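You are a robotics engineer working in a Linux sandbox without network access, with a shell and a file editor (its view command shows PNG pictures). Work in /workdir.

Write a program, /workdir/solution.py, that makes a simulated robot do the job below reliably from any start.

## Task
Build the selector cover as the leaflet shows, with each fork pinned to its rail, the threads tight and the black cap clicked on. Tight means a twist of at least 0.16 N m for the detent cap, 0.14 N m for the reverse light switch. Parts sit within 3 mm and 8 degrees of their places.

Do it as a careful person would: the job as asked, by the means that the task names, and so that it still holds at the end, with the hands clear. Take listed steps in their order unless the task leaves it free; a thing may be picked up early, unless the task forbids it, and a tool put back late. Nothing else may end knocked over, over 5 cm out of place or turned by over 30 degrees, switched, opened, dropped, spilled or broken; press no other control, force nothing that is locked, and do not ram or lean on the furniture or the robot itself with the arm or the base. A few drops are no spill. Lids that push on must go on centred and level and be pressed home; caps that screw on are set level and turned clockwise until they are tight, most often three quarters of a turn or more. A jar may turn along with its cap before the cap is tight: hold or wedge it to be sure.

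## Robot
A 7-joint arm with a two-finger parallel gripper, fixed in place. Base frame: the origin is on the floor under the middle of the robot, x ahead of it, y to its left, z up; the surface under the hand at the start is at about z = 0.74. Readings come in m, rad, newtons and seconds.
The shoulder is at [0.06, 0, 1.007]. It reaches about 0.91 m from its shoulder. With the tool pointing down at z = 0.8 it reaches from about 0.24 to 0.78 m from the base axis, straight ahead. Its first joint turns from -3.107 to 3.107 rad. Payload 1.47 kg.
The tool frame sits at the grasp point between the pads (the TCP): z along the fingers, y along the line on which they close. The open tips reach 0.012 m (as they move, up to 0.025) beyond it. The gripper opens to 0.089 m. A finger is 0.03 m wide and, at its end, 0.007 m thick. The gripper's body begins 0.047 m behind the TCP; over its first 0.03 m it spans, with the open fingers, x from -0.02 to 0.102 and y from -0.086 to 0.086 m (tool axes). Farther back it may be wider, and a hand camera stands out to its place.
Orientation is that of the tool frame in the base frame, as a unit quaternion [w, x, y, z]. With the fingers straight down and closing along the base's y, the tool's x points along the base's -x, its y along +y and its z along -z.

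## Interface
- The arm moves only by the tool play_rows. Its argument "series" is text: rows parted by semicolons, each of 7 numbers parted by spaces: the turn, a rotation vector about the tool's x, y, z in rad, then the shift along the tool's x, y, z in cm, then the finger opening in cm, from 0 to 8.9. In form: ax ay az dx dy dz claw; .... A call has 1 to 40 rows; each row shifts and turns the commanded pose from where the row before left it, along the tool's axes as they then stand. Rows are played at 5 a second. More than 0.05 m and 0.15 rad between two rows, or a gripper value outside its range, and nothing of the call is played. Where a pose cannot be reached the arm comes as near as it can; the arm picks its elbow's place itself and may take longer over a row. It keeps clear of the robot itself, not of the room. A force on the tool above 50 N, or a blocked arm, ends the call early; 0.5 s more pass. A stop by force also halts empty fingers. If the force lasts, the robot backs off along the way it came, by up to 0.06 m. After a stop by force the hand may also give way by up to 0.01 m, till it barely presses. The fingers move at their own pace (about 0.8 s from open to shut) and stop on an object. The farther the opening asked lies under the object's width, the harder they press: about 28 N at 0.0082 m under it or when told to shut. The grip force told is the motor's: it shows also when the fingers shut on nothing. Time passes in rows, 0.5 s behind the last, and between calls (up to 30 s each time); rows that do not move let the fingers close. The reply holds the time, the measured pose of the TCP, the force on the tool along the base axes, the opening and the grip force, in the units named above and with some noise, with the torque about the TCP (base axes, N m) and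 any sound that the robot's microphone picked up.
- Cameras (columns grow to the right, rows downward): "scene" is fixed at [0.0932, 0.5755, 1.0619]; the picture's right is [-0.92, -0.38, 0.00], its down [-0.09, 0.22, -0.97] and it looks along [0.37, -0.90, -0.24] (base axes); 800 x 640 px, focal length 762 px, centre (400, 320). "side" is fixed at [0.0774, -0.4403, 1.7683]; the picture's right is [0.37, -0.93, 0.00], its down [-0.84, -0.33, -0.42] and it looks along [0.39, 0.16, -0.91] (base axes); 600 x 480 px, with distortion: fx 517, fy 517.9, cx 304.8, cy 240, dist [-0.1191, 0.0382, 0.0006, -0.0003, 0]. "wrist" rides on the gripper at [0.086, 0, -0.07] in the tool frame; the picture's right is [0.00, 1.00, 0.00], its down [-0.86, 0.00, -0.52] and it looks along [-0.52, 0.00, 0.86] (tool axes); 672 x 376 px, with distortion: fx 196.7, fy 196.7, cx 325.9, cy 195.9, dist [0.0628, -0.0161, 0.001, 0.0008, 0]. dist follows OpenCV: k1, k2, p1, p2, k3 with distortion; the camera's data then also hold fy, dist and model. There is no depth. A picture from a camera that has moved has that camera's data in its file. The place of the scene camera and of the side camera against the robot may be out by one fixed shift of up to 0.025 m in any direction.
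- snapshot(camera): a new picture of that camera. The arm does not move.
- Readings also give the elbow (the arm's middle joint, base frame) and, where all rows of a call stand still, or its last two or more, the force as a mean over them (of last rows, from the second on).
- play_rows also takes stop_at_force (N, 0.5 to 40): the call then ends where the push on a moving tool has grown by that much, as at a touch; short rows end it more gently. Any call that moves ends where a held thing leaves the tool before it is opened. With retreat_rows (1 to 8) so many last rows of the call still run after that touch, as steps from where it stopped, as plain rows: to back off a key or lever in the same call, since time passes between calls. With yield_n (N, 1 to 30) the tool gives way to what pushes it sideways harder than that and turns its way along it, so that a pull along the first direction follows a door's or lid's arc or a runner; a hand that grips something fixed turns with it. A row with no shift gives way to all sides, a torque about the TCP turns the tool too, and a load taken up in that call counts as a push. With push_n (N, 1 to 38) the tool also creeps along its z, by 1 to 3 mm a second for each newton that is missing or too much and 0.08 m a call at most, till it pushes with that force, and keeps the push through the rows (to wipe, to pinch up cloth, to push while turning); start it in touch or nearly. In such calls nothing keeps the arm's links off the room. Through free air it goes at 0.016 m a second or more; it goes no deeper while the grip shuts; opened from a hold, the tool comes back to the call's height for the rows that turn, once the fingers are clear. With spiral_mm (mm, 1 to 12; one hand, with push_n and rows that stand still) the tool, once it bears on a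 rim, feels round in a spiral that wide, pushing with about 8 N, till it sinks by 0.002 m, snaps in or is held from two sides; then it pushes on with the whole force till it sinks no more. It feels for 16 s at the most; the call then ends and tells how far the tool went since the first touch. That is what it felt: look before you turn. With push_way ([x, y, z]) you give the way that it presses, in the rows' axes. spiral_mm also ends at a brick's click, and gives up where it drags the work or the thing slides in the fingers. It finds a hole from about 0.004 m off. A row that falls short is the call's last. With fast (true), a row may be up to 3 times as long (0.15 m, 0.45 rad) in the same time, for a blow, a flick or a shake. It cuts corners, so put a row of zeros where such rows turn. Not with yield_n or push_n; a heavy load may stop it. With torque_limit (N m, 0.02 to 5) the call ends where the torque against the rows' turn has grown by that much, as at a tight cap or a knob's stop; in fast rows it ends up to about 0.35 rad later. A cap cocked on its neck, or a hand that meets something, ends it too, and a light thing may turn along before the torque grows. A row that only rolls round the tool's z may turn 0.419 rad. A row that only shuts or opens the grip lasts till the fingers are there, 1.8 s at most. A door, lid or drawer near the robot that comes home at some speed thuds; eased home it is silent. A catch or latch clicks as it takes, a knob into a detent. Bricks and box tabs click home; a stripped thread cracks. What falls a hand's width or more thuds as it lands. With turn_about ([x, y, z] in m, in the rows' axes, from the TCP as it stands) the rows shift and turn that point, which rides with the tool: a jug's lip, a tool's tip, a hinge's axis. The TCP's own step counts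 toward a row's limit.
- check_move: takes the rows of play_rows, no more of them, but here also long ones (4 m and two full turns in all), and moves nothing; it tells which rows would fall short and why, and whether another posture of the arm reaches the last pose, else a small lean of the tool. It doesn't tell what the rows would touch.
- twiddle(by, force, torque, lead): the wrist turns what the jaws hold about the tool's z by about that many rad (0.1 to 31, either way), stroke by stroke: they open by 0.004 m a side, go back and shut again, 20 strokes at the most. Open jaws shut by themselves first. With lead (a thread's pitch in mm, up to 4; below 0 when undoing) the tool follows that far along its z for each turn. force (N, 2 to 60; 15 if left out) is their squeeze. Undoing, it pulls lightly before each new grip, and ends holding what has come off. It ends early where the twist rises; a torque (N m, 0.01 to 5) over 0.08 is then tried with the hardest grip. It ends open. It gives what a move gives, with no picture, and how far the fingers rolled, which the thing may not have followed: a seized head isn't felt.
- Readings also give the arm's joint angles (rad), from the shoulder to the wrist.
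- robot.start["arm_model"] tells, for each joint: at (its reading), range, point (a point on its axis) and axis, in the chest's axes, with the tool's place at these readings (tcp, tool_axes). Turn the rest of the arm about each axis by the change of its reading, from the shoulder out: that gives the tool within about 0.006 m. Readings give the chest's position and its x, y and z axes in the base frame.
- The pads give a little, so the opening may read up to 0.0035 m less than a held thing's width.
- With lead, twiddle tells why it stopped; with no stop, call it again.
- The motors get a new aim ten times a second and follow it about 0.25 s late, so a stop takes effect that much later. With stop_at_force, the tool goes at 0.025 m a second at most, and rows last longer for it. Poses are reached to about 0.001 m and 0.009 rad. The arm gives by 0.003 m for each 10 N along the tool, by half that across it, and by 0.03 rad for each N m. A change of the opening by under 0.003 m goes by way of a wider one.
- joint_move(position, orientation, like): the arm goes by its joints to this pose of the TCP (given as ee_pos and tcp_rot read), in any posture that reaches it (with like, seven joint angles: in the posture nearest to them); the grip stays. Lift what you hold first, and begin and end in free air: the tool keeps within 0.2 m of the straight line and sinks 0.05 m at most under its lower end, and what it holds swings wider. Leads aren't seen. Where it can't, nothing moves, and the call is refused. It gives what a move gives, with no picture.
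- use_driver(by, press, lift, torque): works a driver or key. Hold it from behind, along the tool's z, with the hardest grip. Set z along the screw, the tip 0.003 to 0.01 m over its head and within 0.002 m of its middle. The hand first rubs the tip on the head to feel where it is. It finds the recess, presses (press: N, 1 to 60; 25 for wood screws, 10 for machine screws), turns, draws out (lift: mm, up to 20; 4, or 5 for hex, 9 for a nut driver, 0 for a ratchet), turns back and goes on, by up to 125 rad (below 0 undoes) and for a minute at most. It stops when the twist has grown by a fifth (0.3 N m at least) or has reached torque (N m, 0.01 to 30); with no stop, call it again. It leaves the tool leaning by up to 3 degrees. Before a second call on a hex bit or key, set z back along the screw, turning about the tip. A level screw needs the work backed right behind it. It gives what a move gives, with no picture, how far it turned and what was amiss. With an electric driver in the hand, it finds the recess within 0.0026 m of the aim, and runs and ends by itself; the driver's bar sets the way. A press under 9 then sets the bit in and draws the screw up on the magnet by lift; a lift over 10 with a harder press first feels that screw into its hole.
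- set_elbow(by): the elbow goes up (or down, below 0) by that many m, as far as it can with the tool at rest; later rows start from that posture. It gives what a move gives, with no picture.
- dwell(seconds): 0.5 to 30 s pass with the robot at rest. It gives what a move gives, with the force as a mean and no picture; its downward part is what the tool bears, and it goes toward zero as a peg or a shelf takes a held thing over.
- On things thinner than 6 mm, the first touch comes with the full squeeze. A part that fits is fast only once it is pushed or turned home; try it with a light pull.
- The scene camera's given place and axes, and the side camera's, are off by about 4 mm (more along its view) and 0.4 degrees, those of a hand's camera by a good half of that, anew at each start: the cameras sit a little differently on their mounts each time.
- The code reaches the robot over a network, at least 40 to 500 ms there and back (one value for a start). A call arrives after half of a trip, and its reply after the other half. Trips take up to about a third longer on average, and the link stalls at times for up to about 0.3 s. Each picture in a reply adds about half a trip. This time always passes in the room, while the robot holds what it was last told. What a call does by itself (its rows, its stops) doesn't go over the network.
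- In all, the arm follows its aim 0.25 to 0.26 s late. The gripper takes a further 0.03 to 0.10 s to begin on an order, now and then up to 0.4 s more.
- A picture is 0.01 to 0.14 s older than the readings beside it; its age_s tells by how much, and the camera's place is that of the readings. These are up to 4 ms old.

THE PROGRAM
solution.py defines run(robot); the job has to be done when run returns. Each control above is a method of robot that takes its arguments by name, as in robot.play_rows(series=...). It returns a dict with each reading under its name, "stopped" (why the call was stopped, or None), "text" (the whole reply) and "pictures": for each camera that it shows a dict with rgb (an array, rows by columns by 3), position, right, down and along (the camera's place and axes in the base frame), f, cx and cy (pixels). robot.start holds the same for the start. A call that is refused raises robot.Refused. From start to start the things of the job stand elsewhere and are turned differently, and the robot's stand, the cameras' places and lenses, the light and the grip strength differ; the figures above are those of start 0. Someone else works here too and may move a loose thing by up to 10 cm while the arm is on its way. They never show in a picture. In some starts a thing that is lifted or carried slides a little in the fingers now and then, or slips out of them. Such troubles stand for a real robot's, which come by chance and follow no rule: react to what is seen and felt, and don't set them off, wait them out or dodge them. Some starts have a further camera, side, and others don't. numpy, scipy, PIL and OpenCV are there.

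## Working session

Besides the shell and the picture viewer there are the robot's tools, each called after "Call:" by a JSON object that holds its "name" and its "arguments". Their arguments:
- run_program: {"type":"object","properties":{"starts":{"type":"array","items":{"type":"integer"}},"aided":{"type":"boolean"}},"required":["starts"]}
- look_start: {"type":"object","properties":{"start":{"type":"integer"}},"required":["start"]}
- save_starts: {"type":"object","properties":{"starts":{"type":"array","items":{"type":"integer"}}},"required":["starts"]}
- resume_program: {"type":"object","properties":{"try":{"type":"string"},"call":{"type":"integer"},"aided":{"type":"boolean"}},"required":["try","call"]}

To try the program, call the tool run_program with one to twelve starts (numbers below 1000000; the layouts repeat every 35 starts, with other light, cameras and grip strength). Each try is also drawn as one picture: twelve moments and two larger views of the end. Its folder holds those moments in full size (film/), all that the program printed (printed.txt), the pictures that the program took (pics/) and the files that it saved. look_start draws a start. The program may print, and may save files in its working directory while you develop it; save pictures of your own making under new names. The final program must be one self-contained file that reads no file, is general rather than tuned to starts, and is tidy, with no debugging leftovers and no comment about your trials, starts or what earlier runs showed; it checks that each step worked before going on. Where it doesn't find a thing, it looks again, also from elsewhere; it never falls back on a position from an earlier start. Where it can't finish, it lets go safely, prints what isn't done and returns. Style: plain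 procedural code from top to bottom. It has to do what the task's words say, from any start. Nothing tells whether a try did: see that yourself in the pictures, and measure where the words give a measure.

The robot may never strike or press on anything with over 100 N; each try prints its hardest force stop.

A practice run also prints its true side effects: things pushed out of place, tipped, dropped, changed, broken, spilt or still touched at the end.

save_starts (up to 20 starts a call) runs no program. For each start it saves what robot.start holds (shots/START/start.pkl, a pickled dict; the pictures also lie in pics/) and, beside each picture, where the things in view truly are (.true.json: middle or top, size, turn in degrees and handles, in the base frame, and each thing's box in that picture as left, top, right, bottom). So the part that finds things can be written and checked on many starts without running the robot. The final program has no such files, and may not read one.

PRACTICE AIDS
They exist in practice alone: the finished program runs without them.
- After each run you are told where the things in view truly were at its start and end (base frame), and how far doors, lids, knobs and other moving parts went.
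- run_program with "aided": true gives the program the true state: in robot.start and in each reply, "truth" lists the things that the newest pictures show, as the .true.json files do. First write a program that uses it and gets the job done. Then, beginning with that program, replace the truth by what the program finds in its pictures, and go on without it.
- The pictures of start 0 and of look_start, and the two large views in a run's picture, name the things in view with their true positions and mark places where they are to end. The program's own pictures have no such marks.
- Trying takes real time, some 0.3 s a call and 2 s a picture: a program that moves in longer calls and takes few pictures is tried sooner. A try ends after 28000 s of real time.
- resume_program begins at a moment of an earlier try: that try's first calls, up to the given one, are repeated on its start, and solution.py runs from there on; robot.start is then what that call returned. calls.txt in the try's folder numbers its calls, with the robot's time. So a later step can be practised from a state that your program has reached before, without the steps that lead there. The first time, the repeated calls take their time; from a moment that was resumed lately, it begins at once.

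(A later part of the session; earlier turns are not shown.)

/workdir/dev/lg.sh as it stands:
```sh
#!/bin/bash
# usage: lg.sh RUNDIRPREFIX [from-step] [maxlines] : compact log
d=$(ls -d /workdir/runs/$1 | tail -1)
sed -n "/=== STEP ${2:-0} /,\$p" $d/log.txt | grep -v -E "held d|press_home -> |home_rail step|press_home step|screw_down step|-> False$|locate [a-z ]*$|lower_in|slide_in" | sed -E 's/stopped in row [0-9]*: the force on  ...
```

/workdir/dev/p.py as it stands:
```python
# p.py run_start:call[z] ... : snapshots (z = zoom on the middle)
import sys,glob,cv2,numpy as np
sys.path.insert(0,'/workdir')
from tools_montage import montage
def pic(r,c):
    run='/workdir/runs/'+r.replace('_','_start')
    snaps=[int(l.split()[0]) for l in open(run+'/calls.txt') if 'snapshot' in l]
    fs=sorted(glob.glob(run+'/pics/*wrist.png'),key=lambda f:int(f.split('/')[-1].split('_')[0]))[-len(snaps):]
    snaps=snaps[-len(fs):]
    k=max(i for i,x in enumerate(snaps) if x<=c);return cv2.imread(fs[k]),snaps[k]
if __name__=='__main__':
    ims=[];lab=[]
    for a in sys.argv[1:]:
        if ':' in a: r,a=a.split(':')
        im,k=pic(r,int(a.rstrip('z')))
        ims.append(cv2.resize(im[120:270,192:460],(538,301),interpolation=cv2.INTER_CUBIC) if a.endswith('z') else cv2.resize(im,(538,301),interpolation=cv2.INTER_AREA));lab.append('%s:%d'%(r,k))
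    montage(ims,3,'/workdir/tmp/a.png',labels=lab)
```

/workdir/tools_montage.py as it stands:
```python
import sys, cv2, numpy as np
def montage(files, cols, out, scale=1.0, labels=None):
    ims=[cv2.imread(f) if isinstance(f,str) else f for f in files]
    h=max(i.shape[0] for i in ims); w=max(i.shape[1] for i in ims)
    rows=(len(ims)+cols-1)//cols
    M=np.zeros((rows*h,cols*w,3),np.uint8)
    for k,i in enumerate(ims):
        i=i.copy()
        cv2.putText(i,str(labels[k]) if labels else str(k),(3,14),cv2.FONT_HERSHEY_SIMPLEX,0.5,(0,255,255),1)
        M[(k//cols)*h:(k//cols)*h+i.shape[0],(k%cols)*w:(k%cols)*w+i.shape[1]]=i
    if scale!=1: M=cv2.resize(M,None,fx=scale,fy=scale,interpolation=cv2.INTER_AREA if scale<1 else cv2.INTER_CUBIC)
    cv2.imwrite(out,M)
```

```bash
cd /workdir && cat src/i_planning.py; cat dev/w.py
```

```text
# ---------------------------------------------------------------- choosing a grasp

# Where each part may be gripped: point, closing axis, width, axis of symmetry, like turns about it, cost.
GRIPS = {'pin': [((0, 0, 29.3), X, 12.6, Z, 24, 0)],
         'plunger': [((0, 0, 23), X, 11.8, Z, 24, 0), ((0, 0, 16), X, 11.8, Z, 24, 0.3)],
         'spring': [((0, 0, 8), X, 10.4, Z, 24, 0)],
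         'cap': [((0, 0, 11), X, 28.6, Z, 24, 0.4), ((0, 0, 19), X, 28.6, Z, 24, 0.2), ((0, 0, 27), X, 28.2, Z, 24, 0)],
         'breather': [((0, 0, 8), X, 19.6, Z, 24, 0), ((0, 0, 2.5), X, 19.6, Z, 24, 1), ((0, 0, 12), X, 19.6, Z, 24, 1)],
         'interlock': [((0, 0, 27), X, 14, Z, 24, 0)],
         'switch': [((0, 0, 17), Y, 23.9, Z, 6, 0), ((0, 0, 28), X, 19.6, Z, 24, 0.5), ((0, 0, 17), X, 27.2, Z, 6, 2)],
         'fork': [((0, -6, 14), X, 24, Z, 1, 0), ((0, 0, 14), Y, 38, Z, 1, 0.5)],
         'rail': [((0, y, 0), X, 12, Y, 24, (y - 18) / 40) for y in (18, 34, 52, 72)] + [((0, -15, 0), X, 19.6, Y, 1, 3)]}
# Grips that only serve to fetch a part out of a tight place: heights on its axis with the widths there, and its length.
ODD_GRIPS = {'pin': ([(13, 4.6)], None), 'plunger': ([(9, 11.8), (34, 5.8)], None), 'spring': ([(15.6, 10.4), (0.4, 10.4)], 16),
             'cap': ([(3, 28.6), (35, 28)], 38), 'breather': ([], 14.5), 'switch': ([(5, 11)], None),
             'interlock': ([(15, 14), (39, 14), (5, 10), (49, 10)], 54)}
# Parts that are better stood up before they go into the cover if they lean by more than this.
BEST_UPRIGHT = {'big fork': 6, 'small fork': 6, 'pin': 25}
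PLAY = 0.010


def grip_of(shape, point, closing, width, axis, turns, cost):
    """A grip as tool poses in the part's frame: by lean about the closing axis and by spot on the pad."""
    point, width, skin = np.array(point) * MM, width * MM, shape.skin[::2, 0]
    side, depth = np.array([(u, d) for u in (0, -5, 5, -9, 9, -12, 12) for d in (5, 2, 3.5, 7, 10)]).T
    ahead = X if closing[2] else -Z
    leans = turn(np.outer(np.arange(24) * 15 * DEG, closing)) @ axes_from(ahead, np.cross(closing, ahead))
    if turns == 1 or closing @ axis:
        leans = np.concatenate([leans, leans @ turn(np.pi * Z)])
    spots = np.outer(side * MM, X) + np.outer(tip_reach(width) - depth * MM, Z)
    holds = pose(point - (leans @ spots.T).transpose(0, 2, 1), leans[:, None])
    proud = skin[abs((skin - point) @ closing) > width / 2 + 0.0008]
    x, _, z = np.moveaxis((proud - holds[:, :, None, :3, 3]) @ holds[..., :3, :3], -1, 0)
    fouls = ((abs(x) < 0.016) & (z < tip_reach(width) + 0.0005)).any(-1)
    costs = cost + 0.8 * (side / 12) ** 2 + np.interp(depth, (2, 3.5, 5, 7), (2, 0.5, 0.15, 0)) + np.where(fouls, np.inf, 0)
    return Record(holds=holds, costs=costs, width=width, play=PLAY, axis=axis, turns=turns, closing=closing)


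def odd_grips(part):
    across, length = ODD_GRIPS.get(part.name, ([], None))
    grips = [grip_of(part.shape, (0, 0, height), X, width, Z, 24, 0) for height, width in across]
    return grips + [grip_of(part.shape, (0, 0, length / 2), Z, length, Z, 24, 0) for length in [length] if length]


def pose_costs(cell, chart, tools, width=0.0, play=0.0, slack=0.0):
    """Costs of tool poses (in rows of one orientation) for gripping a width, and how far each has to stay short, up to `slack`."""
    lean, skew = np.arccos(np.clip(-tools[:, 0, 2, 2], -1, 1)), np.arcsin(np.clip(abs(tools[:, 0, 2, 1]), 0, 1))
    costs, lifts = np.full(tools.shape[:2], np.inf), np.zeros(tools.shape[:2])
    rows = np.flatnonzero((lean < 70 * DEG) & (skew < 33 * DEG))
    if len(rows):
        room = arm_room(cell, chart, np.vstack([tools[rows, 0], shifted(tools[rows, 0], 0.06 * Z)])).reshape(2, -1).min(0)
        cost = (lean[rows] / 0.8) ** 2 + (skew[rows] / 0.25) ** 2 + np.interp(room, (-0.04, 0.1, 0.4), (4, 0.7, 0))
        for failed in cell.shunned:
            cost += 6 * np.exp(-np.sum(((tools[rows, 0] - failed) / [0.4, 0.4, 0.4, 0.04]) ** 2, (1, 2)))
        costs[rows] = np.where(room > -0.04, cost, np.inf)[:, None]
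    (fingers, links, body), shut = hand_points(round((width + play) / MM)), hand_points(round(width / MM))[0]
    for points, heights, gap in ((fingers[:48], chart.fine, 1), (body, chart.wide, 4), (links, chart.near, 2),
                                 (fingers, chart.fine, 1), (shut, chart.bare, 0.9)):
        left = np.isfinite(costs)
        lifts[left] = np.maximum(lifts[left], rise(heights, tools[left], points) + gap * MM)
        costs[lifts > slack] = np.inf
    left = np.isfinite(costs)
    for points, heights in ((fingers[::2], chart.near), (links[::2], chart.wide)):
        costs[left] += rise(heights, tools[left], points) > lifts[left]
    return costs + 250 * lifts, lifts


def turn_costs(cell, charts, poses, grip, turns, slack=0.0):
    """Costs of holding a part through its poses, for each like turn of the grip; also those holds and their lifts."""
    R = poses[0][:3, :3]
    across = np.cross(grip.axis, grip.closing)
    level = np.arctan2(-(R @ grip.closing)[2], (R @ across)[2]) if turns == 24 else 0
    holds = pose(0 * X, turn(np.outer(level + np.arange(turns) * 2 * np.pi / turns, grip.axis)))[:, None, None] @ grip.holds
    rated = [pose_costs(cell, chart, (T @ holds).reshape(-1, *holds.shape[2:]), grip.width, grip.play, slack)
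             for chart, T in zip(charts, poses)]
    costs, lifts = np.mean(rated, 0).reshape(2, *holds.shape[:3])
    return costs, holds, lifts


def charts_with(cell, part, poses):
    others = [other for other in cell.parts if other is not part]
    return [chart_of(cell, others, [thing_at(cell, part.name, T)]) for T in poses]


def station(cell, part, poses, slack=0.0, grips=None):
    """For each way to grip a part: the cost of the best like turn that holds it through the poses."""
    charts, fields = charts_with(cell, part, poses), []
    for grip in grips or cell.grips[part.name]:
        turns = grip.turns if poses[0] is part.pose or grip.turns == 1 else 24
        costs, holds, lifts = (a.reshape(turns, -1, *a.shape[3:]) for a in turn_costs(cell, charts, poses, grip, turns, slack))
        best = costs.argmin(0), np.arange(costs.shape[1])
        fields.append((costs[best] + grip.costs.ravel() / 2, np.float32(holds[best]), lifts[best], np.full(costs.shape[1], grip.width)))
    costs, holds, lifts, widths = map(np.concatenate, zip(*fields))
    return Record(poses=poses, costs=costs, holds=holds, lifts=lifts, widths=widths, slack=slack)


def transfer(start, end):
    """The best grasp that serves at two stations."""
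    k = np.argmin(start.costs + end.costs)
    hold, end_hold = (pose(T[:3, 3], Rotation.from_matrix(T[:3, :3]).as_matrix()) for T in (start.holds[k], end.holds[k]))
    return Record(cost=start.costs[k] + end.costs[k], hold=hold, width=start.widths[k], play=PLAY, end=end,
                  goal=end.poses[0] @ end_hold @ inverse(hold), lift=end.lifts[k])


def way_off(cell, part):
    """The poses through which a part comes free: a rail that sticks in a post has to be drawn out along its axis."""
    x, y, z = apply(inverse(cell.cover.pose) @ part.pose, 0.13 * Y)
    sticks = part.name == 'rail' and np.hypot(abs(x) - 0.034, z - 0.04) < 0.007 and -0.066 < y < 0.08
    return [part.pose] + [part.pose @ pose(-share * (y + 0.068) * Y) for share in (0.33, 0.67, 1) if sticks]


def in_corridor(cell, points):
    """Which points lie where a rail and the fingers that hold it have to pass."""
    x, y, _ = np.moveaxis(apply(inverse(cell.cover.pose), points), -1, 0)
    return (abs(x) < 0.075) & (y > -0.24) & (y < 0) & (sum(part.placed and part.name == 'rail' for part in cell.parts) < 2)


def clear_spots(cell, part):
    """Free spots on the bench and the boards, and a map in cells of 5 mm of the room around each point."""
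    points = grid(5)
    unknown = [thing_at(cell, 'cap', pose(lead.point)) for lead in cell.leads]
    chart = chart_of(cell, [other for other in cell.parts if other is not part] + unknown)
    points[..., 2], (along, depth, _) = height_at(chart.near, points), np.moveaxis(apply(inverse(cell.bench), points), -1, 0)
    free = (abs(along) < 0.5) & (depth > 0.02) & (depth < 0.45) & ~in_corridor(cell, points)
    clearance = 0.005 * sum(cv2.distanceTransform(np.uint8(free & (abs(points[..., 2] - level) < MM)), cv2.DIST_L2, 5)
                            for level in (TABLE, TABLE + 0.01))
    return points[::2, ::2][clearance[::2, ::2] > 0.012], clearance


def room_at(clearance, points):
    return sample(clearance, (points - CORNER)[..., :2] / 0.005 - 0.5)


def best_places(part, spots, clearance, rest):
    """Three roomy places within easy reach for a part that is turned by `rest` against the line from the robot."""
    axes = turn(np.outer(bearing(spots - SHOULDER), Z)) @ rest
    poses = pose(spots - (axes @ part.shape.middle) * [1, 1, 0] - (part.shape.corners @ rest[2]).min() * Z, axes)
    room = room_at(clearance, part.shape.edges[::9, 0] @ axes.transpose(0, 2, 1) + poses[:, None, :3, 3]).min(1)
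    merits = np.minimum(room, 0.04) - 0.15 * np.maximum(abs(np.linalg.norm((spots - SHOULDER)[:, :2], axis=1) - 0.48), 0.08)
    return [T for _, T in distinct(list(zip(merits[room > 0.008], poses[room > 0.008])), 3, 0.12, np.pi)]


def spare_rests(part):
    """How a part can be turned when it is set down: its usual rests, and as it lies now if that is an odd way."""
    now, lying = part.pose[:3, :3], turn((-1 if part.name == 'rail' else 90) * DEG * X)
    if 'fork' not in part.name:
        return [np.eye(3)] * (part.name not in ('pin', 'plunger', 'rail', 'interlock')) + [lying] + [now] * int(now[2, 2] < -0.5)
    if now[2, 1] > 0.5:
        # A fork that has tipped forward can only be rolled on over its prongs.
        return [np.eye(3), now @ turn(85 * DEG * X)]
    return [np.eye(3)] + [now] * int(now[2, 2] < 0.5)


def spare_poses(cell, part):
    """Poses in which a part can be set down for a while: on the clearest spots, and in the boards' sockets."""
    poses, (spots, clearance) = [], clear_spots(cell, part)
    for rest in spare_rests(part):
        for yaw in np.arange(90, 450, 360 if abs(rest[2, 2]) > 0.9 and part.name in round_pieces() else 60) * DEG:
            poses += best_places(part, spots, clearance, turn(yaw * Z) @ rest)
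    for board, s in zip(cell.boards, (1, -1)):
        if part.name in ('pin', 'plunger') and len(cell.shunned) < 4:
            T = board.pose @ pose(np.array([s * (85 if part.name == 'pin' else 25), -15, 10]) * MM)
            crowded = any(depth_in(other.shape, apply(inverse(other.pose) @ T, 0.015 * Z[None])).max() > -0.015
                          for other in cell.parts if other is not part)
            if not crowded and not in_corridor(cell, T[:3, 3]):
                poses.append(T)
    return poses


def in_socket(part, T):
    return part.name in ('pin', 'plunger') and T[2, 2] > 0.9


def spare_stations(cell, part, grips=None):
    return [station(cell, part, [T], 0.005 if in_socket(part, T) else 0.003, grips) for T in spare_poses(cell, part)]


def next_move(cell, part, goals):
    """The first move of the cheapest way to one of the goal stations, by way of spare places if need be."""
    start = station(cell, part, way_off(cell, part))
    moves = [transfer(start, goal) for goal in goals]
    for move in moves:
        move.cost += 6 * (part.pose[2, 2] < np.cos(BEST_UPRIGHT.get(part.name, 180) * DEG))
    if 5 < min(move.cost for move in moves) and np.isfinite(start.costs).any():
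        spares = spare_stations(cell, part)
        onward = np.array([3 + min(np.min(spare.costs + goal.costs) for goal in goals) for spare in spares])
        links = np.array([[3 + np.min(one.costs + other.costs) for other in spares] for one in spares])
        for spare, rest, row in zip(spares, onward, links):
            moves.append(transfer(start, spare))
            moves[-1].cost += min(rest, np.min(row + onward))
    return min(moves, key=lambda move: move.cost)


def way_out(cell, part):
    """A move to a spare place by any grip at all, with the fingers barely open if need be, or None."""
    for play in (PLAY, 0.004):
        for grips in [cell.grips[part.name]] + [[grip] for grip in odd_grips(part)]:
            start = station(cell, part, way_off(cell, part), grips=[Record(**vars(grip) | dict(play=play)) for grip in grips])
            moves = [transfer(start, spare) for spare in spare_stations(cell, part, grips)] if np.isfinite(start.costs).any() else []
            if any(np.isfinite(move.cost) for move in moves):
                return Record(**vars(min(moves, key=lambda move: move.cost)) | dict(play=play))
    return None


def shove_of(cell, part):
    """Where the shut fingers can start to push a part toward easier reach and more room, and their shift from there."""
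    chart, bare = charts_with(cell, part, [part.pose])[0], chart_of(cell, [other for other in cell.parts if other is not part])
    skin, clearance, options = apply(part.pose, part.shape.skin[:, 0]), clear_spots(cell, part)[1], []
    middle, low = skin.mean(0), skin[:, 2].min()
    openness = 0.005 * cv2.distanceTransform(np.uint8(height_at(bare.near, grid(5)) < low + 0.025), cv2.DIST_L2, 5)
    leans = [(0, 0), (0, -0.95)] + [lean * heading(k * np.pi / 4)[:2] for lean in (0.25, 0.6) for k in range(8)]
    tools = pose_at([(bearing(middle - SHOULDER), 0, 0, *lean, k * np.pi / 6) for lean in leans for k in range(12)])
    tools[:, :2, 3] = (middle - tip_reach(0) * tools[:, :3, 2])[:, :2]
    tools[:, 2, 3] = low - (tools[:, 2, :3] @ hand_points(0)[0].T).min(1)
    tools = np.vstack([shifted(tools, height * Z) for height in (0.003, 0.007, 0.015) if low + height < middle[2] + 0.002])
    core, backs = part.shape.skin[::3, 0] - 0.002 * part.shape.skin[::3, 1], np.arange(0.012, 0.05, 0.004)
    for way in heading(np.arange(0, 360, 20) * DEG):
        path = np.outer(np.arange(0.012, 0.06, 0.011), way)
        free = np.cumprod(rise(bare.fine, shifted(part.pose, path), core) < 0.001) * (apply(inverse(cell.bench), middle + path)[:, 1] > 0.06)
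        if free.any():
            starts = shifted(tools[:, None], -np.outer(backs, way))
            costs = pose_costs(cell, chart, starts)[0] + 100 * backs
            able = np.isfinite(costs).any(1)
            starts, costs = starts[able, costs[able].argmin(1)], costs[able].min(1, keepdims=True)
            costs = costs + np.maximum.accumulate(pose_costs(cell, bare, shifted(starts[:, None], path + 0.004 * way))[0], 1)
            costs += 150 * np.maximum(abs(np.linalg.norm((middle + path - SHOULDER)[:, :2], axis=1) - 0.48), 0.2) - np.arange(len(path))
            costs -= 80 * np.minimum(room_at(clearance, middle + path), 0.04) + 120 * np.minimum(room_at(openness, middle + path), 0.06)
            options += [(row.min(), T, path[row.argmin()] + 0.004 * way) for T, row in zip(starts, np.where(free, costs, np.inf))]
    if not any(np.isfinite(cost) for cost, _, _ in options):
        raise Setback(f'there is no way to grip the {part.name}')
    return min(options, key=lambda option: option[0])[1:]

# ---- dev wrapper (logging, state saving, resume)
import pickle,time,resource,traceback,os,warnings,builtins
np.set_printoptions(precision=2,suppress=True,linewidth=200)
G=Record(tmax=3000,calls=0,pics=0,cell=None,depth=0,truth=None,looks=[])
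def L(*a):
    t=G.cell.reply['t'] if G.cell else 0
    with open('log.txt','a') as f: builtins.print('%d %.0f %.0f'%(G.calls,t,time.process_time()),' '*G.depth,*a,file=f)
warnings.showwarning=lambda m,*a,**k:L('WARN',m,''.join(traceback.format_stack()[-6:-2]))
class Cap(BaseException): pass
G.nosight=0
def print(*a):
    L('PRINT',*a)
    G.nosight+='is in sight' in str(a[0])
    if G.nosight>=1 and 'is in sight' in str(a[0]): raise Cap('no sight')
    if 'Stopped' in str(a[0]): builtins.print(*a)
class Spy:
    def __init__(s,r): s.r=r;s.start=r.start;s.Refused=r.Refused
    def __getattr__(s,n):
        f=getattr(s.r,n)
        def g(**k):
            G.calls+=1
            if G.cell and G.cell.reply['t']>G.tmax: raise Cap('time')
            try: r=f(**k)
            except s.Refused as e: L('REFUSED',n,str(e)[:200]);raise
            if n=='snapshot':
                G.pics+=1;p=r['pictures']['wrist'];G.looks.append(({k:v for k,v in p.items() if k!='rgb'},G.cell.reply['grip_width'],G.cell.reply['t']))
                if 'truth' in r: G.truth=r['truth']
            h=[l for l in r['text'].splitlines() if 'heard' in l or 'left the' in l]
            if h: L('HEARD',h)
            return r
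        return g
def P(T): return '%s r%s'%(T[:3,3]*1000,turn_of(T[:3,:3])/DEG)
def PW(T): return '%s tilt %.0f'%((T[:3,3]*1000).round(0),np.arccos(np.clip(T[2,2],-1,1))/DEG)
def show(v):
    if isinstance(v,Record):
        if hasattr(v,'seat'): return 'step:'+v.name
        if hasattr(v,'shape'): return '<%s %s m%.2f>'%(v.name,PW(v.pose),v.merit)
        if hasattr(v,'hold'): return '<plan c%.1f lift %.1f hold %s>'%(v.cost,v.lift*1000,P(inverse(v.hold)))
        return ''
    if isinstance(v,np.ndarray): return PW(v) if v.shape==(4,4) else str(v*1000) if v.shape==(3,) else ''
    if isinstance(v,float): return '%.4f'%v
    if isinstance(v,tuple): return '('+', '.join(map(show,v))+')'
    return str(v) if isinstance(v,(str,int,bool,np.bool_)) else ''
def spy(name,post=None,quiet=False):
    f=globals()[name]
    def g(*a,**k):
        if not quiet: L(name,*[s for s in map(show,a[1:]) if s])
        G.depth+=1
        try: r=f(*a,**k)
        finally: G.depth-=1
        m=post(r,*a) if post else show(r)
        if m: L(name,'->',m)
        return r
    globals()[name]=g
def offs(cell,step,part): return P(inverse(cell.cover.pose@step.seat)@part.pose)
for n in 'make_room locate dislodge pick_up set_down put_aside lower_in slide_in poke recover clear_corridor home_rail screw_down press_home refind_cover'.split(): spy(n)
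spy('next_move',quiet=True);spy('stroke_of',lambda r,*a:'w%.0f %s %.0f deg'%(r[0].width*1000,P(inverse(r[1])),r[2]/DEG),True)
spy('twist',lambda r,c,*a:'%.2f %s tq %s F %s z %.1f w %.1f gf %.0f'%(r[0],(r[1] or '')[:30],c.reply['wrist_torque'][2],c.reply['force'],c.tool[2,3]*1000,c.reply['grip_width']*1000,c.reply['gripper_force']) if a[1]>0 else '',True)
TQ=[];_tq=torque_about
def torque_about(c,a): TQ.append(_tq(c,a));return TQ[-1]
def _t(r,*a): m='%.3f %s'%(r,[int(100*t) for t in TQ]);TQ.clear();return m
spy('tighten',_t,True)
spy('survey',lambda r,c,*a:'missing %s leads %d mem %d'%(missing(c),len(c.leads),resource.getrusage(0).ru_maxrss/1e3))
spy('find_fixtures',lambda r,c,*a:'mount %s cover %s clarity %.2f'%(c.mount[:3,3]*1000,P(c.cover.pose),c.clarity))
spy('inspect',lambda r,c,s,p:offs(c,s,p),True)
spy('shut_on',lambda r,c,p,*a:'w %.1f f %.0f F %s'%(c.reply['grip_width']*1000,c.reply['gripper_force'],c.reply['force']) if G.depth<1 or not hasattr(p,'placed') or not p.placed else '',True)
spy('feel',lambda r,c,*a:'%s tool %s F %s'%(r,apply(inverse(c.cover.pose),c.tool[:3,3])*1000,np.array(c.reply['force'])@c.cover.pose[:3,:3]),True)
_mh=measure_held;_hg=hanging;G.hyp=[];G.held=[]
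TN={'big fork':'big shift fork','small fork':'small shift fork','rail':'selector rail','pin':'fork pin','plunger':'detent plunger','spring':'detent spring','interlock':'interlock plunger','cap':'detent cap','switch':'reverse light switch','breather':'breather cap'}
def hanging(c,v,*a):
    g=_hg(c,v,*a);G.hyp.append((g.evidence,a));return g
def true_of(p,T):
    m=apply(T,p.shape.middle);ts=[t for t in (G.truth or []) if t['name']==TN[p.name] and 'centre' in t]
    return min(ts,key=lambda t:np.linalg.norm(t['centre']-m)) if ts else None
def measure_held(cell):
    p=cell.held;a=p.in_hand;G.hyp=[]
    try: return _mh(cell)
    finally:
        b=p.in_hand;m=p.shape.middle;t=true_of(p,cell.tool@b)
        if G.hyp:
            e,h=max(G.hyp[1:]);G.held.append(dict(call=G.calls,pics=G.pics,name=p.name,before=a,after=b,width=p.width,tool=cell.tool,truth=t,hyp=G.hyp))
            L('held d',((apply(b,m)-apply(a,m))*1000).round(1),'sw %.1f'%(turn_of(b[:3,:3]@a[:3,:3].T)[1]/DEG),'ev %.0f alt %+.0f'%(G.hyp[0][0],e-G.hyp[0][0]),h,
              *(['TRUE',((apply(inverse(cell.tool),np.array(t['centre']))-apply(b,m))*1000).round(1),'tilt',t.get('tilt'),'vs %.0f'%(np.arccos(np.clip((cell.tool@b)[2,2],-1,1))/DEG)] if t else []))
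G.wig=[];WIG=1
def _w(r,c,*a):
    m='%s n%d %s'%(r,len(G.wig),np.array(G.wig[-WIG:]).round(1).tolist());G.wig=[];return m
spy('wiggle',_w,True)
_mc=move_cover
def move_cover(cell,T):
    d,a=gap_between(T,cell.cover.pose)
    if d>0.0005 or a>0.4*DEG: L('cover moved',P(inverse(cell.cover.pose)@T))
    _mc(cell,T)
_play=play
G.drops=0;G.rng=None
def play(cell,poses,**o):
    if G.rng is None: G.rng=np.random.default_rng(int(abs(cell.tool[:3,3]).sum()*1e4)+SEED)
    if cell.held and not o and G.drops<DROPS and len(poses)>2 and G.rng.uniform()<len(poses)/330:
        G.drops+=1;_play(cell,poses[:int(G.rng.integers(1,len(poses)))]);set_claw(cell,cell.held.width+0.012)
        L('PRINT TESTDROP',cell.held.name,(apply(inverse(cell.cover.pose),cell.tool[:3,3])*1000).round());raise Setback('test drop')
    s=_play(cell,poses,**o)
    if 'push_n' in o and 'spiral_mm' not in o: G.wig.append([*apply(inverse(cell.cover.pose),cell.tool[:3,3])*1000,*np.array(cell.reply['force'])@cell.cover.pose[:3,:3]])
    if 'spiral_mm' in o: L('F',cell.reply['force'])
    if 'spiral_mm' in o: L('SPIRAL',apply(inverse(cell.cover.pose),cell.tool[:3,3])*1000,[l for l in cell.reply['text'].splitlines() if 'spiral' in l or 'touch' in l],s)
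    elif s and not('torque_limit' in o): L('STOP',s[:60],'F',cell.reply['force'],'left %.1f'%(gap_between(cell.tool,poses[-1])[0]*1000))
    return s
_route=route
def route(cell,chart,goal):
    try: return _route(cell,chart,goal)
    except Setback: L('NOROUTE',stance_of(cell.aim),stance_of(goal));raise
def dump(cell,name,**k):
    d={a:b for a,b in vars(cell).items() if a not in('robot','shapes','grips','places','overviews')}
    class Pk(pickle.Pickler):
        def persistent_id(s,o):
            for n,sh in cell.shapes.items():
                if o is sh: return n
    import gzip
    with gzip.open(name,'wb',1) as f: Pk(f).dump(dict(cell=d,places=np.float32(cell.places),calls=G.calls,pics=G.pics,**k))
def undump(cell,name):
    import gzip
    class Un(pickle.Unpickler):
        def persistent_load(s,n): return cell.shapes[n]
    D=Un(gzip.open(name)).load();vars(cell).update(D['cell']);cell.overviews=[];cell.places=np.float64(D['places']);return D
_connect=connect
def connect(robot):
    G.cell=cell=_connect(Spy(robot))
    if RESUME:
        D=undump(cell,RESUME);[vars(p).update(vars(thing_at(cell,p.name,p.pose))|vars(p)) for p in cell.parts];G.calls,G.pics=D['calls'],D['pics']
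        globals()['leaflet_steps']=lambda f=leaflet_steps:f()[D['done']:]
        G.done=D['done'];globals()['find_fixtures']=lambda *c:None;sv=survey
        def once(c,*a): globals()['survey']=sv
        globals()['survey']=once
    return cell
G.done=0
_gb=get_bearings
def get_bearings(c): _gb(c);G.nfix=len(G.looks)
_co=carry_out
def carry_out(cell,step):
    if G.done==0 and not RESUME: pickle.dump(dict(looks=G.looks,n=G.nfix,clarity=cell.clarity,mount=cell.mount,fix={t.name:t.pose for t in cell.large+cell.boards},bench=cell.bench),open('survey0.pkl','wb'))
    dump(cell,'state%d.gz'%G.done,done=G.done);L('=== STEP',G.done,step.name)
    if G.done>=STOP_AT: raise Setback('dev stop')
    _co(cell,step);G.done+=1
_run=run
def run(robot):
    try: _run(robot)
    except Cap as e: L('PRINT CAP',e);builtins.print('CAP',e)
    except Exception: L(traceback.format_exc());builtins.print('CRASH')
    pickle.dump(G.held,open('held.pkl','wb'));pickle.dump(G.looks,open('looks.pkl','wb'));L('END mem',resource.getrusage(0).ru_maxrss/1e3)
```

```bash
cd /workdir && python dev/p.py 038_14:277 280 292 295 292z 295z; sed -n 278,296p runs/038_start14/calls.txt | cut -c1-200
```

```text
278 449.6 s snapshot
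279 451.4 s play_rows
280 451.6 s snapshot
281 455.5 s play_rows
282 457.6 s play_rows
283 458.4 s play_rows
284 459.5 s play_rows
285 460.3 s play_rows
286 463.5 s play_rows
287 483.2 s play_rows
288 484.1 s play_rows
289 485.4 s play_rows
290 487.2 s play_rows
291 488.3 s joint_move
292 489.8 s play_rows
293 489.9 s snapshot
294 492.7 s play_rows
295 492.8 s snapshot
296 495.3 s play_rows
```

View /workdir/tmp/a.png

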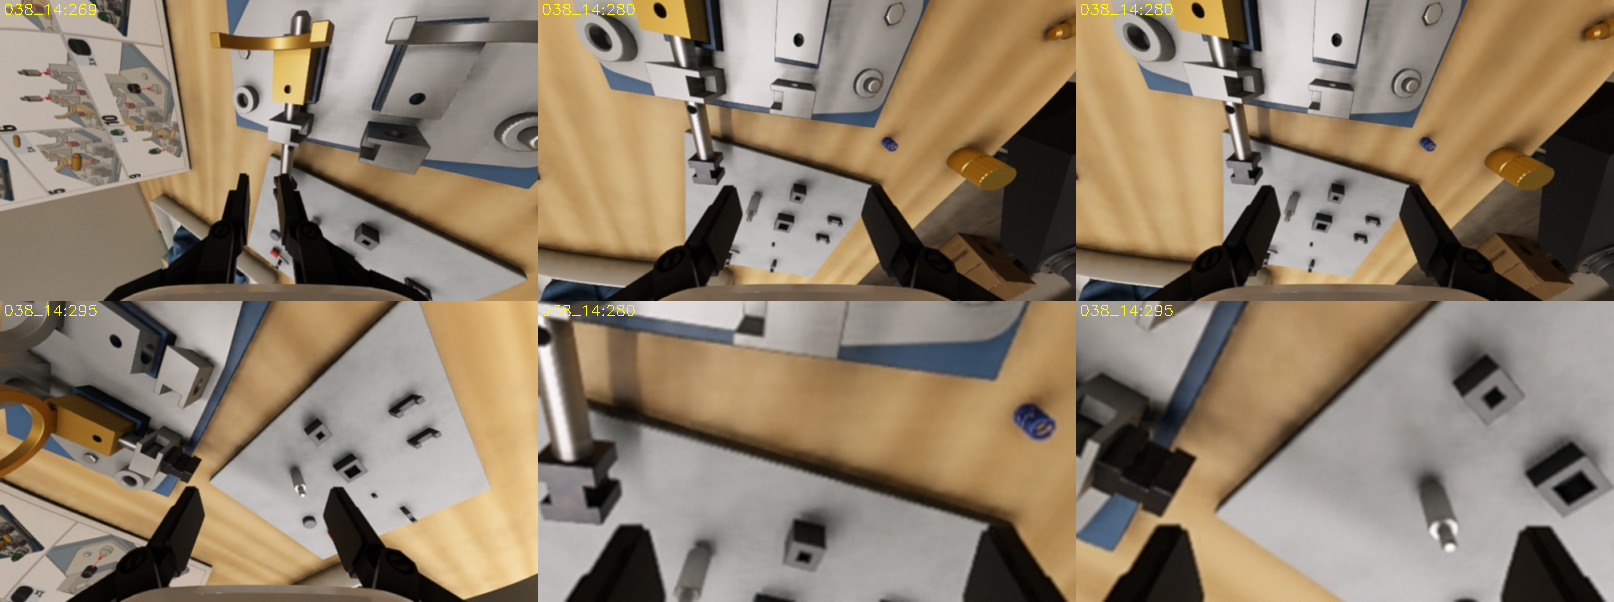

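```bash
cd /workdir && bash dev/lg.sh 038_start23 2 150
```

```text
190 303 48 === STEP 2 rail
190 303 48 clear_corridor [460 78 780.] tilt 0
202 318 49 dislodge <pin [419 143 740.] tilt 0 m0.62>
202 318 52 pick_up
207 332 52 shut_on -> w 12.9 f 17 F [-0.6, 0.5, -0.7]
208 333 53 set_down <plan c0.0 lift 0.0 hold [-0 -0 47.39] r[129.29 -125.23 -0 ]>
216 345 53 STOP force F [0.5, -0.6, 0.1] left 14.7
216 345 53 feel -> True tool [38.93 174.12 70.4 ] F [-0.26 0.74 0.1 ]
217 347 53 wiggle -> True n1 [[38.2, 173.5, 65.8, 1.1, 2.6, -0.3]]
218 349 53 STOP force F [-0.1, -1.4, 0.4] left 3.2
218 349 53 feel -> True tool [39.16 173.29 58.5 ] F [0.58 1.28 0.4 ]
231 369 54 locate -> <rail [474 386 759.] tilt 174 m0.55>
231 369 56 next_move -> <plan c1.1 lift 0.0 hold [39 -0 21.57] r[-1.12 1.12 89.99]>
231 369 56 pick_up
235 380 56 shut_on -> w 12.1 f 18 F [-0.1, -0.4, 0.2]
245 407 56 feel -> False tool [-34.24 -80.08 62.7 ] F [0.33 -0.55 -3 ]
251 414 58 inspect -> [-0.25 -57.66 0.08] r[-0.2 1.36 -0.04]
251 414 58 poke <rail [440 133 780.] tilt 1 m0.55> [431.87 155.95 776.17] [346.7 -937.98 -0 ] 0.0577 7
256 430 58 STOP force F [0.2, 1.3, -0.2] left 44.5
256 430 58 feel -> True tool [-33.57 -139.33 59.8 ] F [-0.64 -1.15 -0.2 ]
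257 435 58 F [-0.3, 1.0, 0.2]
257 435 58 SPIRAL [-33.86 -101.16 60.9 ] ['the tool went since the first touch: [0.0132, -0.0356, 0.0011]'] stopped in row 3: it sank and be
259 437 58 poke -> 0
268 448 59 inspect -> [0.6 0.35 -0.4 ] r[-0.1 -1.78 -0.07]
268 448 59 home_rail -> True
268 448 59 === STEP 3 rail
268 448 59 clear_corridor [397 55 780.] tilt 0
282 468 63 locate -> <rail [436 -343 763.] tilt 180 m0.58>
282 468 64 next_move -> <plan c0.8 lift 0.0 hold [23 0 21.57] r[0.26 -0.26 90 ]>
282 468 64 pick_up
289 486 64 shut_on -> w 11.5 f 16 F [0.6, 0.7, 8.7]
294 498 65 cover moved [0.49 -0.13 -0 ] r[-0 -0 -0.16]
300 512 65 STOP force F [-0.1, -0.1, 3.6] left 52.0
300 512 65 feel -> True tool [33.19 -134.68 66.2 ] F [0.13 0.06 3.6 ]
303 515 65 STOP force F [-0.3, 0.0, 1.4] left 52.8
303 515 65 feel -> True tool [33.54 -136.62 66.4 ] F [0.28 -0.1 1.4 ]
306 517 65 HEARD ['stopped in row 4: the held thing left the tool; the commanded pose is now the measured one']
306 519 65 PRINT rail: the rail slipped out of the fingers
306 519 65 recover
319 535 71 clear_corridor [396 55 780.] tilt 0
331 553 73 locate -> <rail [363 148 775.] tilt 177 m0.60>
331 553 77 next_move -> <plan c0.4 lift 0.0 hold [23 -0 18.07] r[0.98 -0.98 90 ]>
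331 553 77 pick_up
335 566 77 shut_on -> w 11.5 f 16 F [0.5, -0.4, 1.0]
336 568 77 STOP force F [-0.8, 2.4, 0.5] left 35.5
336 568 77 feel -> True tool [33.05 -140.27 54.3 ] F [-0.08 -2.53 0.5 ]
337 568 77 HEARD ['stopped in row 3: the held thing left the tool; the commanded pose is now the measured one']
337 569 77 PRINT rail: the rail slipped out of the fingers
337 569 77 recover
349 584 82 clear_corridor [396 55 780.] tilt 0
361 602 84 locate -> <rail [361 150 774.] tilt 177 m0.58>
361 602 87 next_move -> <plan c0.4 lift 0.0 hold [23 -0 18.07] r[0.52 -0.52 90 ]>
361 602 87 pick_up
367 615 87 shut_on -> w 11.7 f 18 F [-0.2, 0.0, 0.4]
368 616 87 STOP force F [-0.4, 1.8, 0.8] left 33.5
368 616 87 feel -> True tool [33.79 -142.89 53.3 ] F [-0.25 -1.83 0.8 ]
369 616 87 HEARD ['stopped in row 3: the held thing left the tool; the commanded pose is now the measured one']
369 618 87 PRINT rail: the rail slipped out of the fingers
369 618 87 recover
382 634 92 clear_corridor [396 55 780.] tilt 0
396 656 94 locate -> <rail [359 151 775.] tilt 177 m0.53>
396 656 97 next_move -> <plan c0.4 lift 0.0 hold [23 -0 18.07] r[0.22 -0.22 90 ]>
396 656 97 pick_up
400 666 98 shut_on -> w 11.2 f 15 F [-0.5, -1.0, 1.0]
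401 668 98 STOP force F [-1.3, 3.2, 0.2] left 29.6
401 668 98 feel -> True tool [35.05 -146.12 53.6 ] F [0.11 -3.45 0.2 ]
402 668 98 HEARD ['stopped in row 3: the held thing left the tool; the commanded pose is now the measured one']
402 670 98 PRINT rail: the rail slipped out of the fingers
402 670 98 recover
415 686 104 clear_corridor [396 55 780.] tilt 0
427 708 106 locate -> <rail [357 153 775.] tilt 177 m0.54>
427 708 110 next_move -> <plan c0.4 lift 0.0 hold [23 0 18.07] r[0.09 -0.09 90 ]>
427 708 110 pick_up
434 721 110 shut_on -> w 11.8 f 19 F [-0.1, 0.1, 0.3]
435 722 110 STOP force F [-1.6, 3.4, 0.0] left 28.0
435 722 110 feel -> True tool [36.1 -147.9 54.5] F [0.33 -3.74 -0 ]
436 722 110 HEARD ['stopped in row 3: the held thing left the tool; the commanded pose is now the measured one']
436 724 110 PRINT rail: the rail slipped out of the fingers
436 724 110 recover
448 740 116 clear_corridor [396 55 780.] tilt 0
462 761 118 locate -> <rail [355 154 774.] tilt 3 m0.51>
462 761 123 next_move -> <plan c0.4 lift 0.0 hold [23 0 18.07] r[-126.75 126.75 1.17]>
462 761 123 pick_up
467 774 123 shut_on -> w 11.9 f 15 F [0.8, 0.6, -0.7]
468 776 123 STOP force F [-0.6, 0.7, -0.6] left 26.7
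468 776 123 feel -> True tool [37.29 -148.44 53.3 ] F [0.32 -0.86 -0.6 ]
469 776 123 HEARD ['stopped in row 4: the held thing left the tool; the commanded pose is now the measured one']
469 777 123 PRINT rail: the rail slipped out of the fingers
469 777 123 recover
481 794 129 clear_corridor [396 55 780.] tilt 0
493 815 131 locate -> <rail [351 155 771.] tilt 175 m0.56>
493 815 135 next_move -> <plan c0.5 lift 0.0 hold [23 -0 18.07] r[-0.47 0.47 90 ]>
493 815 135 pick_up
502 832 135 shut_on -> w 11.5 f 15 F [-0.2, -1.1, -0.5]
503 833 135 STOP force F [-2.0, 2.0, 0.5] left 24.8
503 833 135 feel -> True tool [39.71 -152 51 ] F [1.19 -2.57 0.5 ]
504 833 135 HEARD ['stopped in row 4: the held thing left the tool; the commanded pose is now the measured one']
504 835 135 PRINT rail: the rail slipped out of the fingers
504 835 135 recover
517 852 142 clear_corridor [396 55 780.] tilt 0
529 872 144 locate -> <rail [350 157 770.] tilt 5 m0.54>
529 872 148 next_move -> <plan c0.5 lift 0.0 hold [23 -0 18.07] r[-126.99 126.99 0.63]>
529 872 148 pick_up
533 883 148 shut_on -> w 11.7 f 19 F [0.6, 0.4, -1.0]
534 884 148 STOP force F [-2.2, 1.2, 0.3] left 22.0
534 884 148 feel -> True tool [40.69 -153.96 50.1 ] F [1.65 -1.89 0.3 ]
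536 885 148 HEARD ['stopped in row 1: the held thing left the tool; the commanded pose is now the measured one']
536 886 148 PRINT rail: the rail slipped out of the fingers
536 886 148 recover
548 900 154 clear_corridor [396 55 780.] tilt 0
560 921 156 locate -> <rail [348 158 770.] tilt 175 m0.54>
560 921 160 next_move -> <plan c0.5 lift 0.0 hold [23 0 18.07] r[0.42 -0.42 90 ]>
560 921 160 pick_up
567 935 160 shut_on -> w 11.3 f 16 F [-1.5, -0.8, -0.1]
568 936 160 STOP force F [-1.1, -0.1, -0.2] left 21.0
568 936 160 feel -> True tool [42.23 -155.27 49.4 ] F [1.07 -0.29 -0.2 ]
569 936 160 HEARD ['stopped in row 4: the held thing left the tool; the commanded pose is now the measured one']
569 938 160 PRINT rail: the rail slipped out of the fingers
569 938 160 recover
581 952 167 clear_corridor [396 55 780.] tilt 0
593 972 168 locate -> <rail [345 159 769.] tilt 6 m0.51>
593 972 171 next_move -> <plan c0.5 lift 0.0 hold [23 -0 18.07] r[-126.81 126.81 1.03]>
593 972 171 pick_up
597 982 172 shut_on -> w 11.8 f 17 F [-0.2, 0.1, -0.1]
598 983 172 STOP force F [-0.6, 0.6, -0.2] left 18.8
598 983 172 feel -> True tool [44.14 -157.04 49.4 ] F [0.36 -0.77 -0.2 ]
600 985 172 HEARD ['heard: thud, thud, thud, thud', 'stopped in row 1: the held thing left the tool; the commanded pose is now the measured 
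600 986 172 PRINT rail: the rail slipped out of the fingers
600 986 172 recover
601 986 172 HEARD ['heard: thud']
612 1000 176 clear_corridor [396 55 780.] tilt 0
624 1018 178 locate -> <rail [320 183 750.] tilt 92 m0.56>
624 1018 180 next_move -> <plan c0.6 lift 0.0 hold [23 0 18.07] r[67.71 -67.71 70.28]>
624 1018 180 pick_up
629 1029 180 shut_on -> w 11.5 f 18 F [-0.2, -1.2, 0.2]
631 1031 180 PRINT TESTDROP rail [55 -186 63.]
631 1031 180 PRINT rail: test drop
631 1031 180 recover
641 1047 184 clear_corridor [396 55 780.] tilt 0
656 1069 186 locate -> <rail [319 182 750.] tilt 90 m0.63>
656 1069 187 next_move -> <plan c0.6 lift 0.0 hold [23 -0 18.07] r[68.98 -68.98 69.48]>
656 1069 187 pick_up
660 1084 188 shut_on -> w 11.7 f 18 F [0.2, 0.9, 0.3]
670 1094 188 cover moved [0.59 -0.23 -0 ] r[-0 -0 0.4]
678 1116 188 feel -> False tool [34.5 -83.39 56.9 ] F [-2.33 -1.37 -1.5 ]
684 1123 189 inspect -> [0.4 -44.43 -0.48] r[0.33 -89.02 -0.05]
696 1142 191 inspect -> [0.43 -44 -0.86] r[0.91 -43.85 -0.38]
710 1164 193 inspect -> [-0.08 -43.48 -0.33] r[0.73 0.63 -0.36]
710 1164 193 poke <rail [380 95 780.] tilt 1 m0.63> [371.16 118.35 775.36] [353.73 -935.35 -0 ] 0.0435 7
716 1175 193 STOP force F [0.1, 0.9, -0.1] left 44.6
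```

```bash
cd /workdir && python dev/p.py 038_23:294 319 331 335 349 361 481 581 612; grep -n -A3 -E "^(289|29[0-9]|30[0-6]) " runs/038_start23/log.txt | grep -E "held d|hang" | head
```

```text
82:294 498 65   held d [-0.1 -0.   0.1] sw -0.5 ev 106 alt -12 (2.5,) TRUE [ 0.2  0.1 -0.1] tilt 0 vs 179
84:300 512 65    STOP stopped in row 27: the force on the tool changed by as much  F [-0.1, -0.1, 3.6] left 52.0
86:303 515 65    STOP stopped in row 5: the force on the tool changed by as much a F [-0.3, 0.0, 1.4] left 52.8
```

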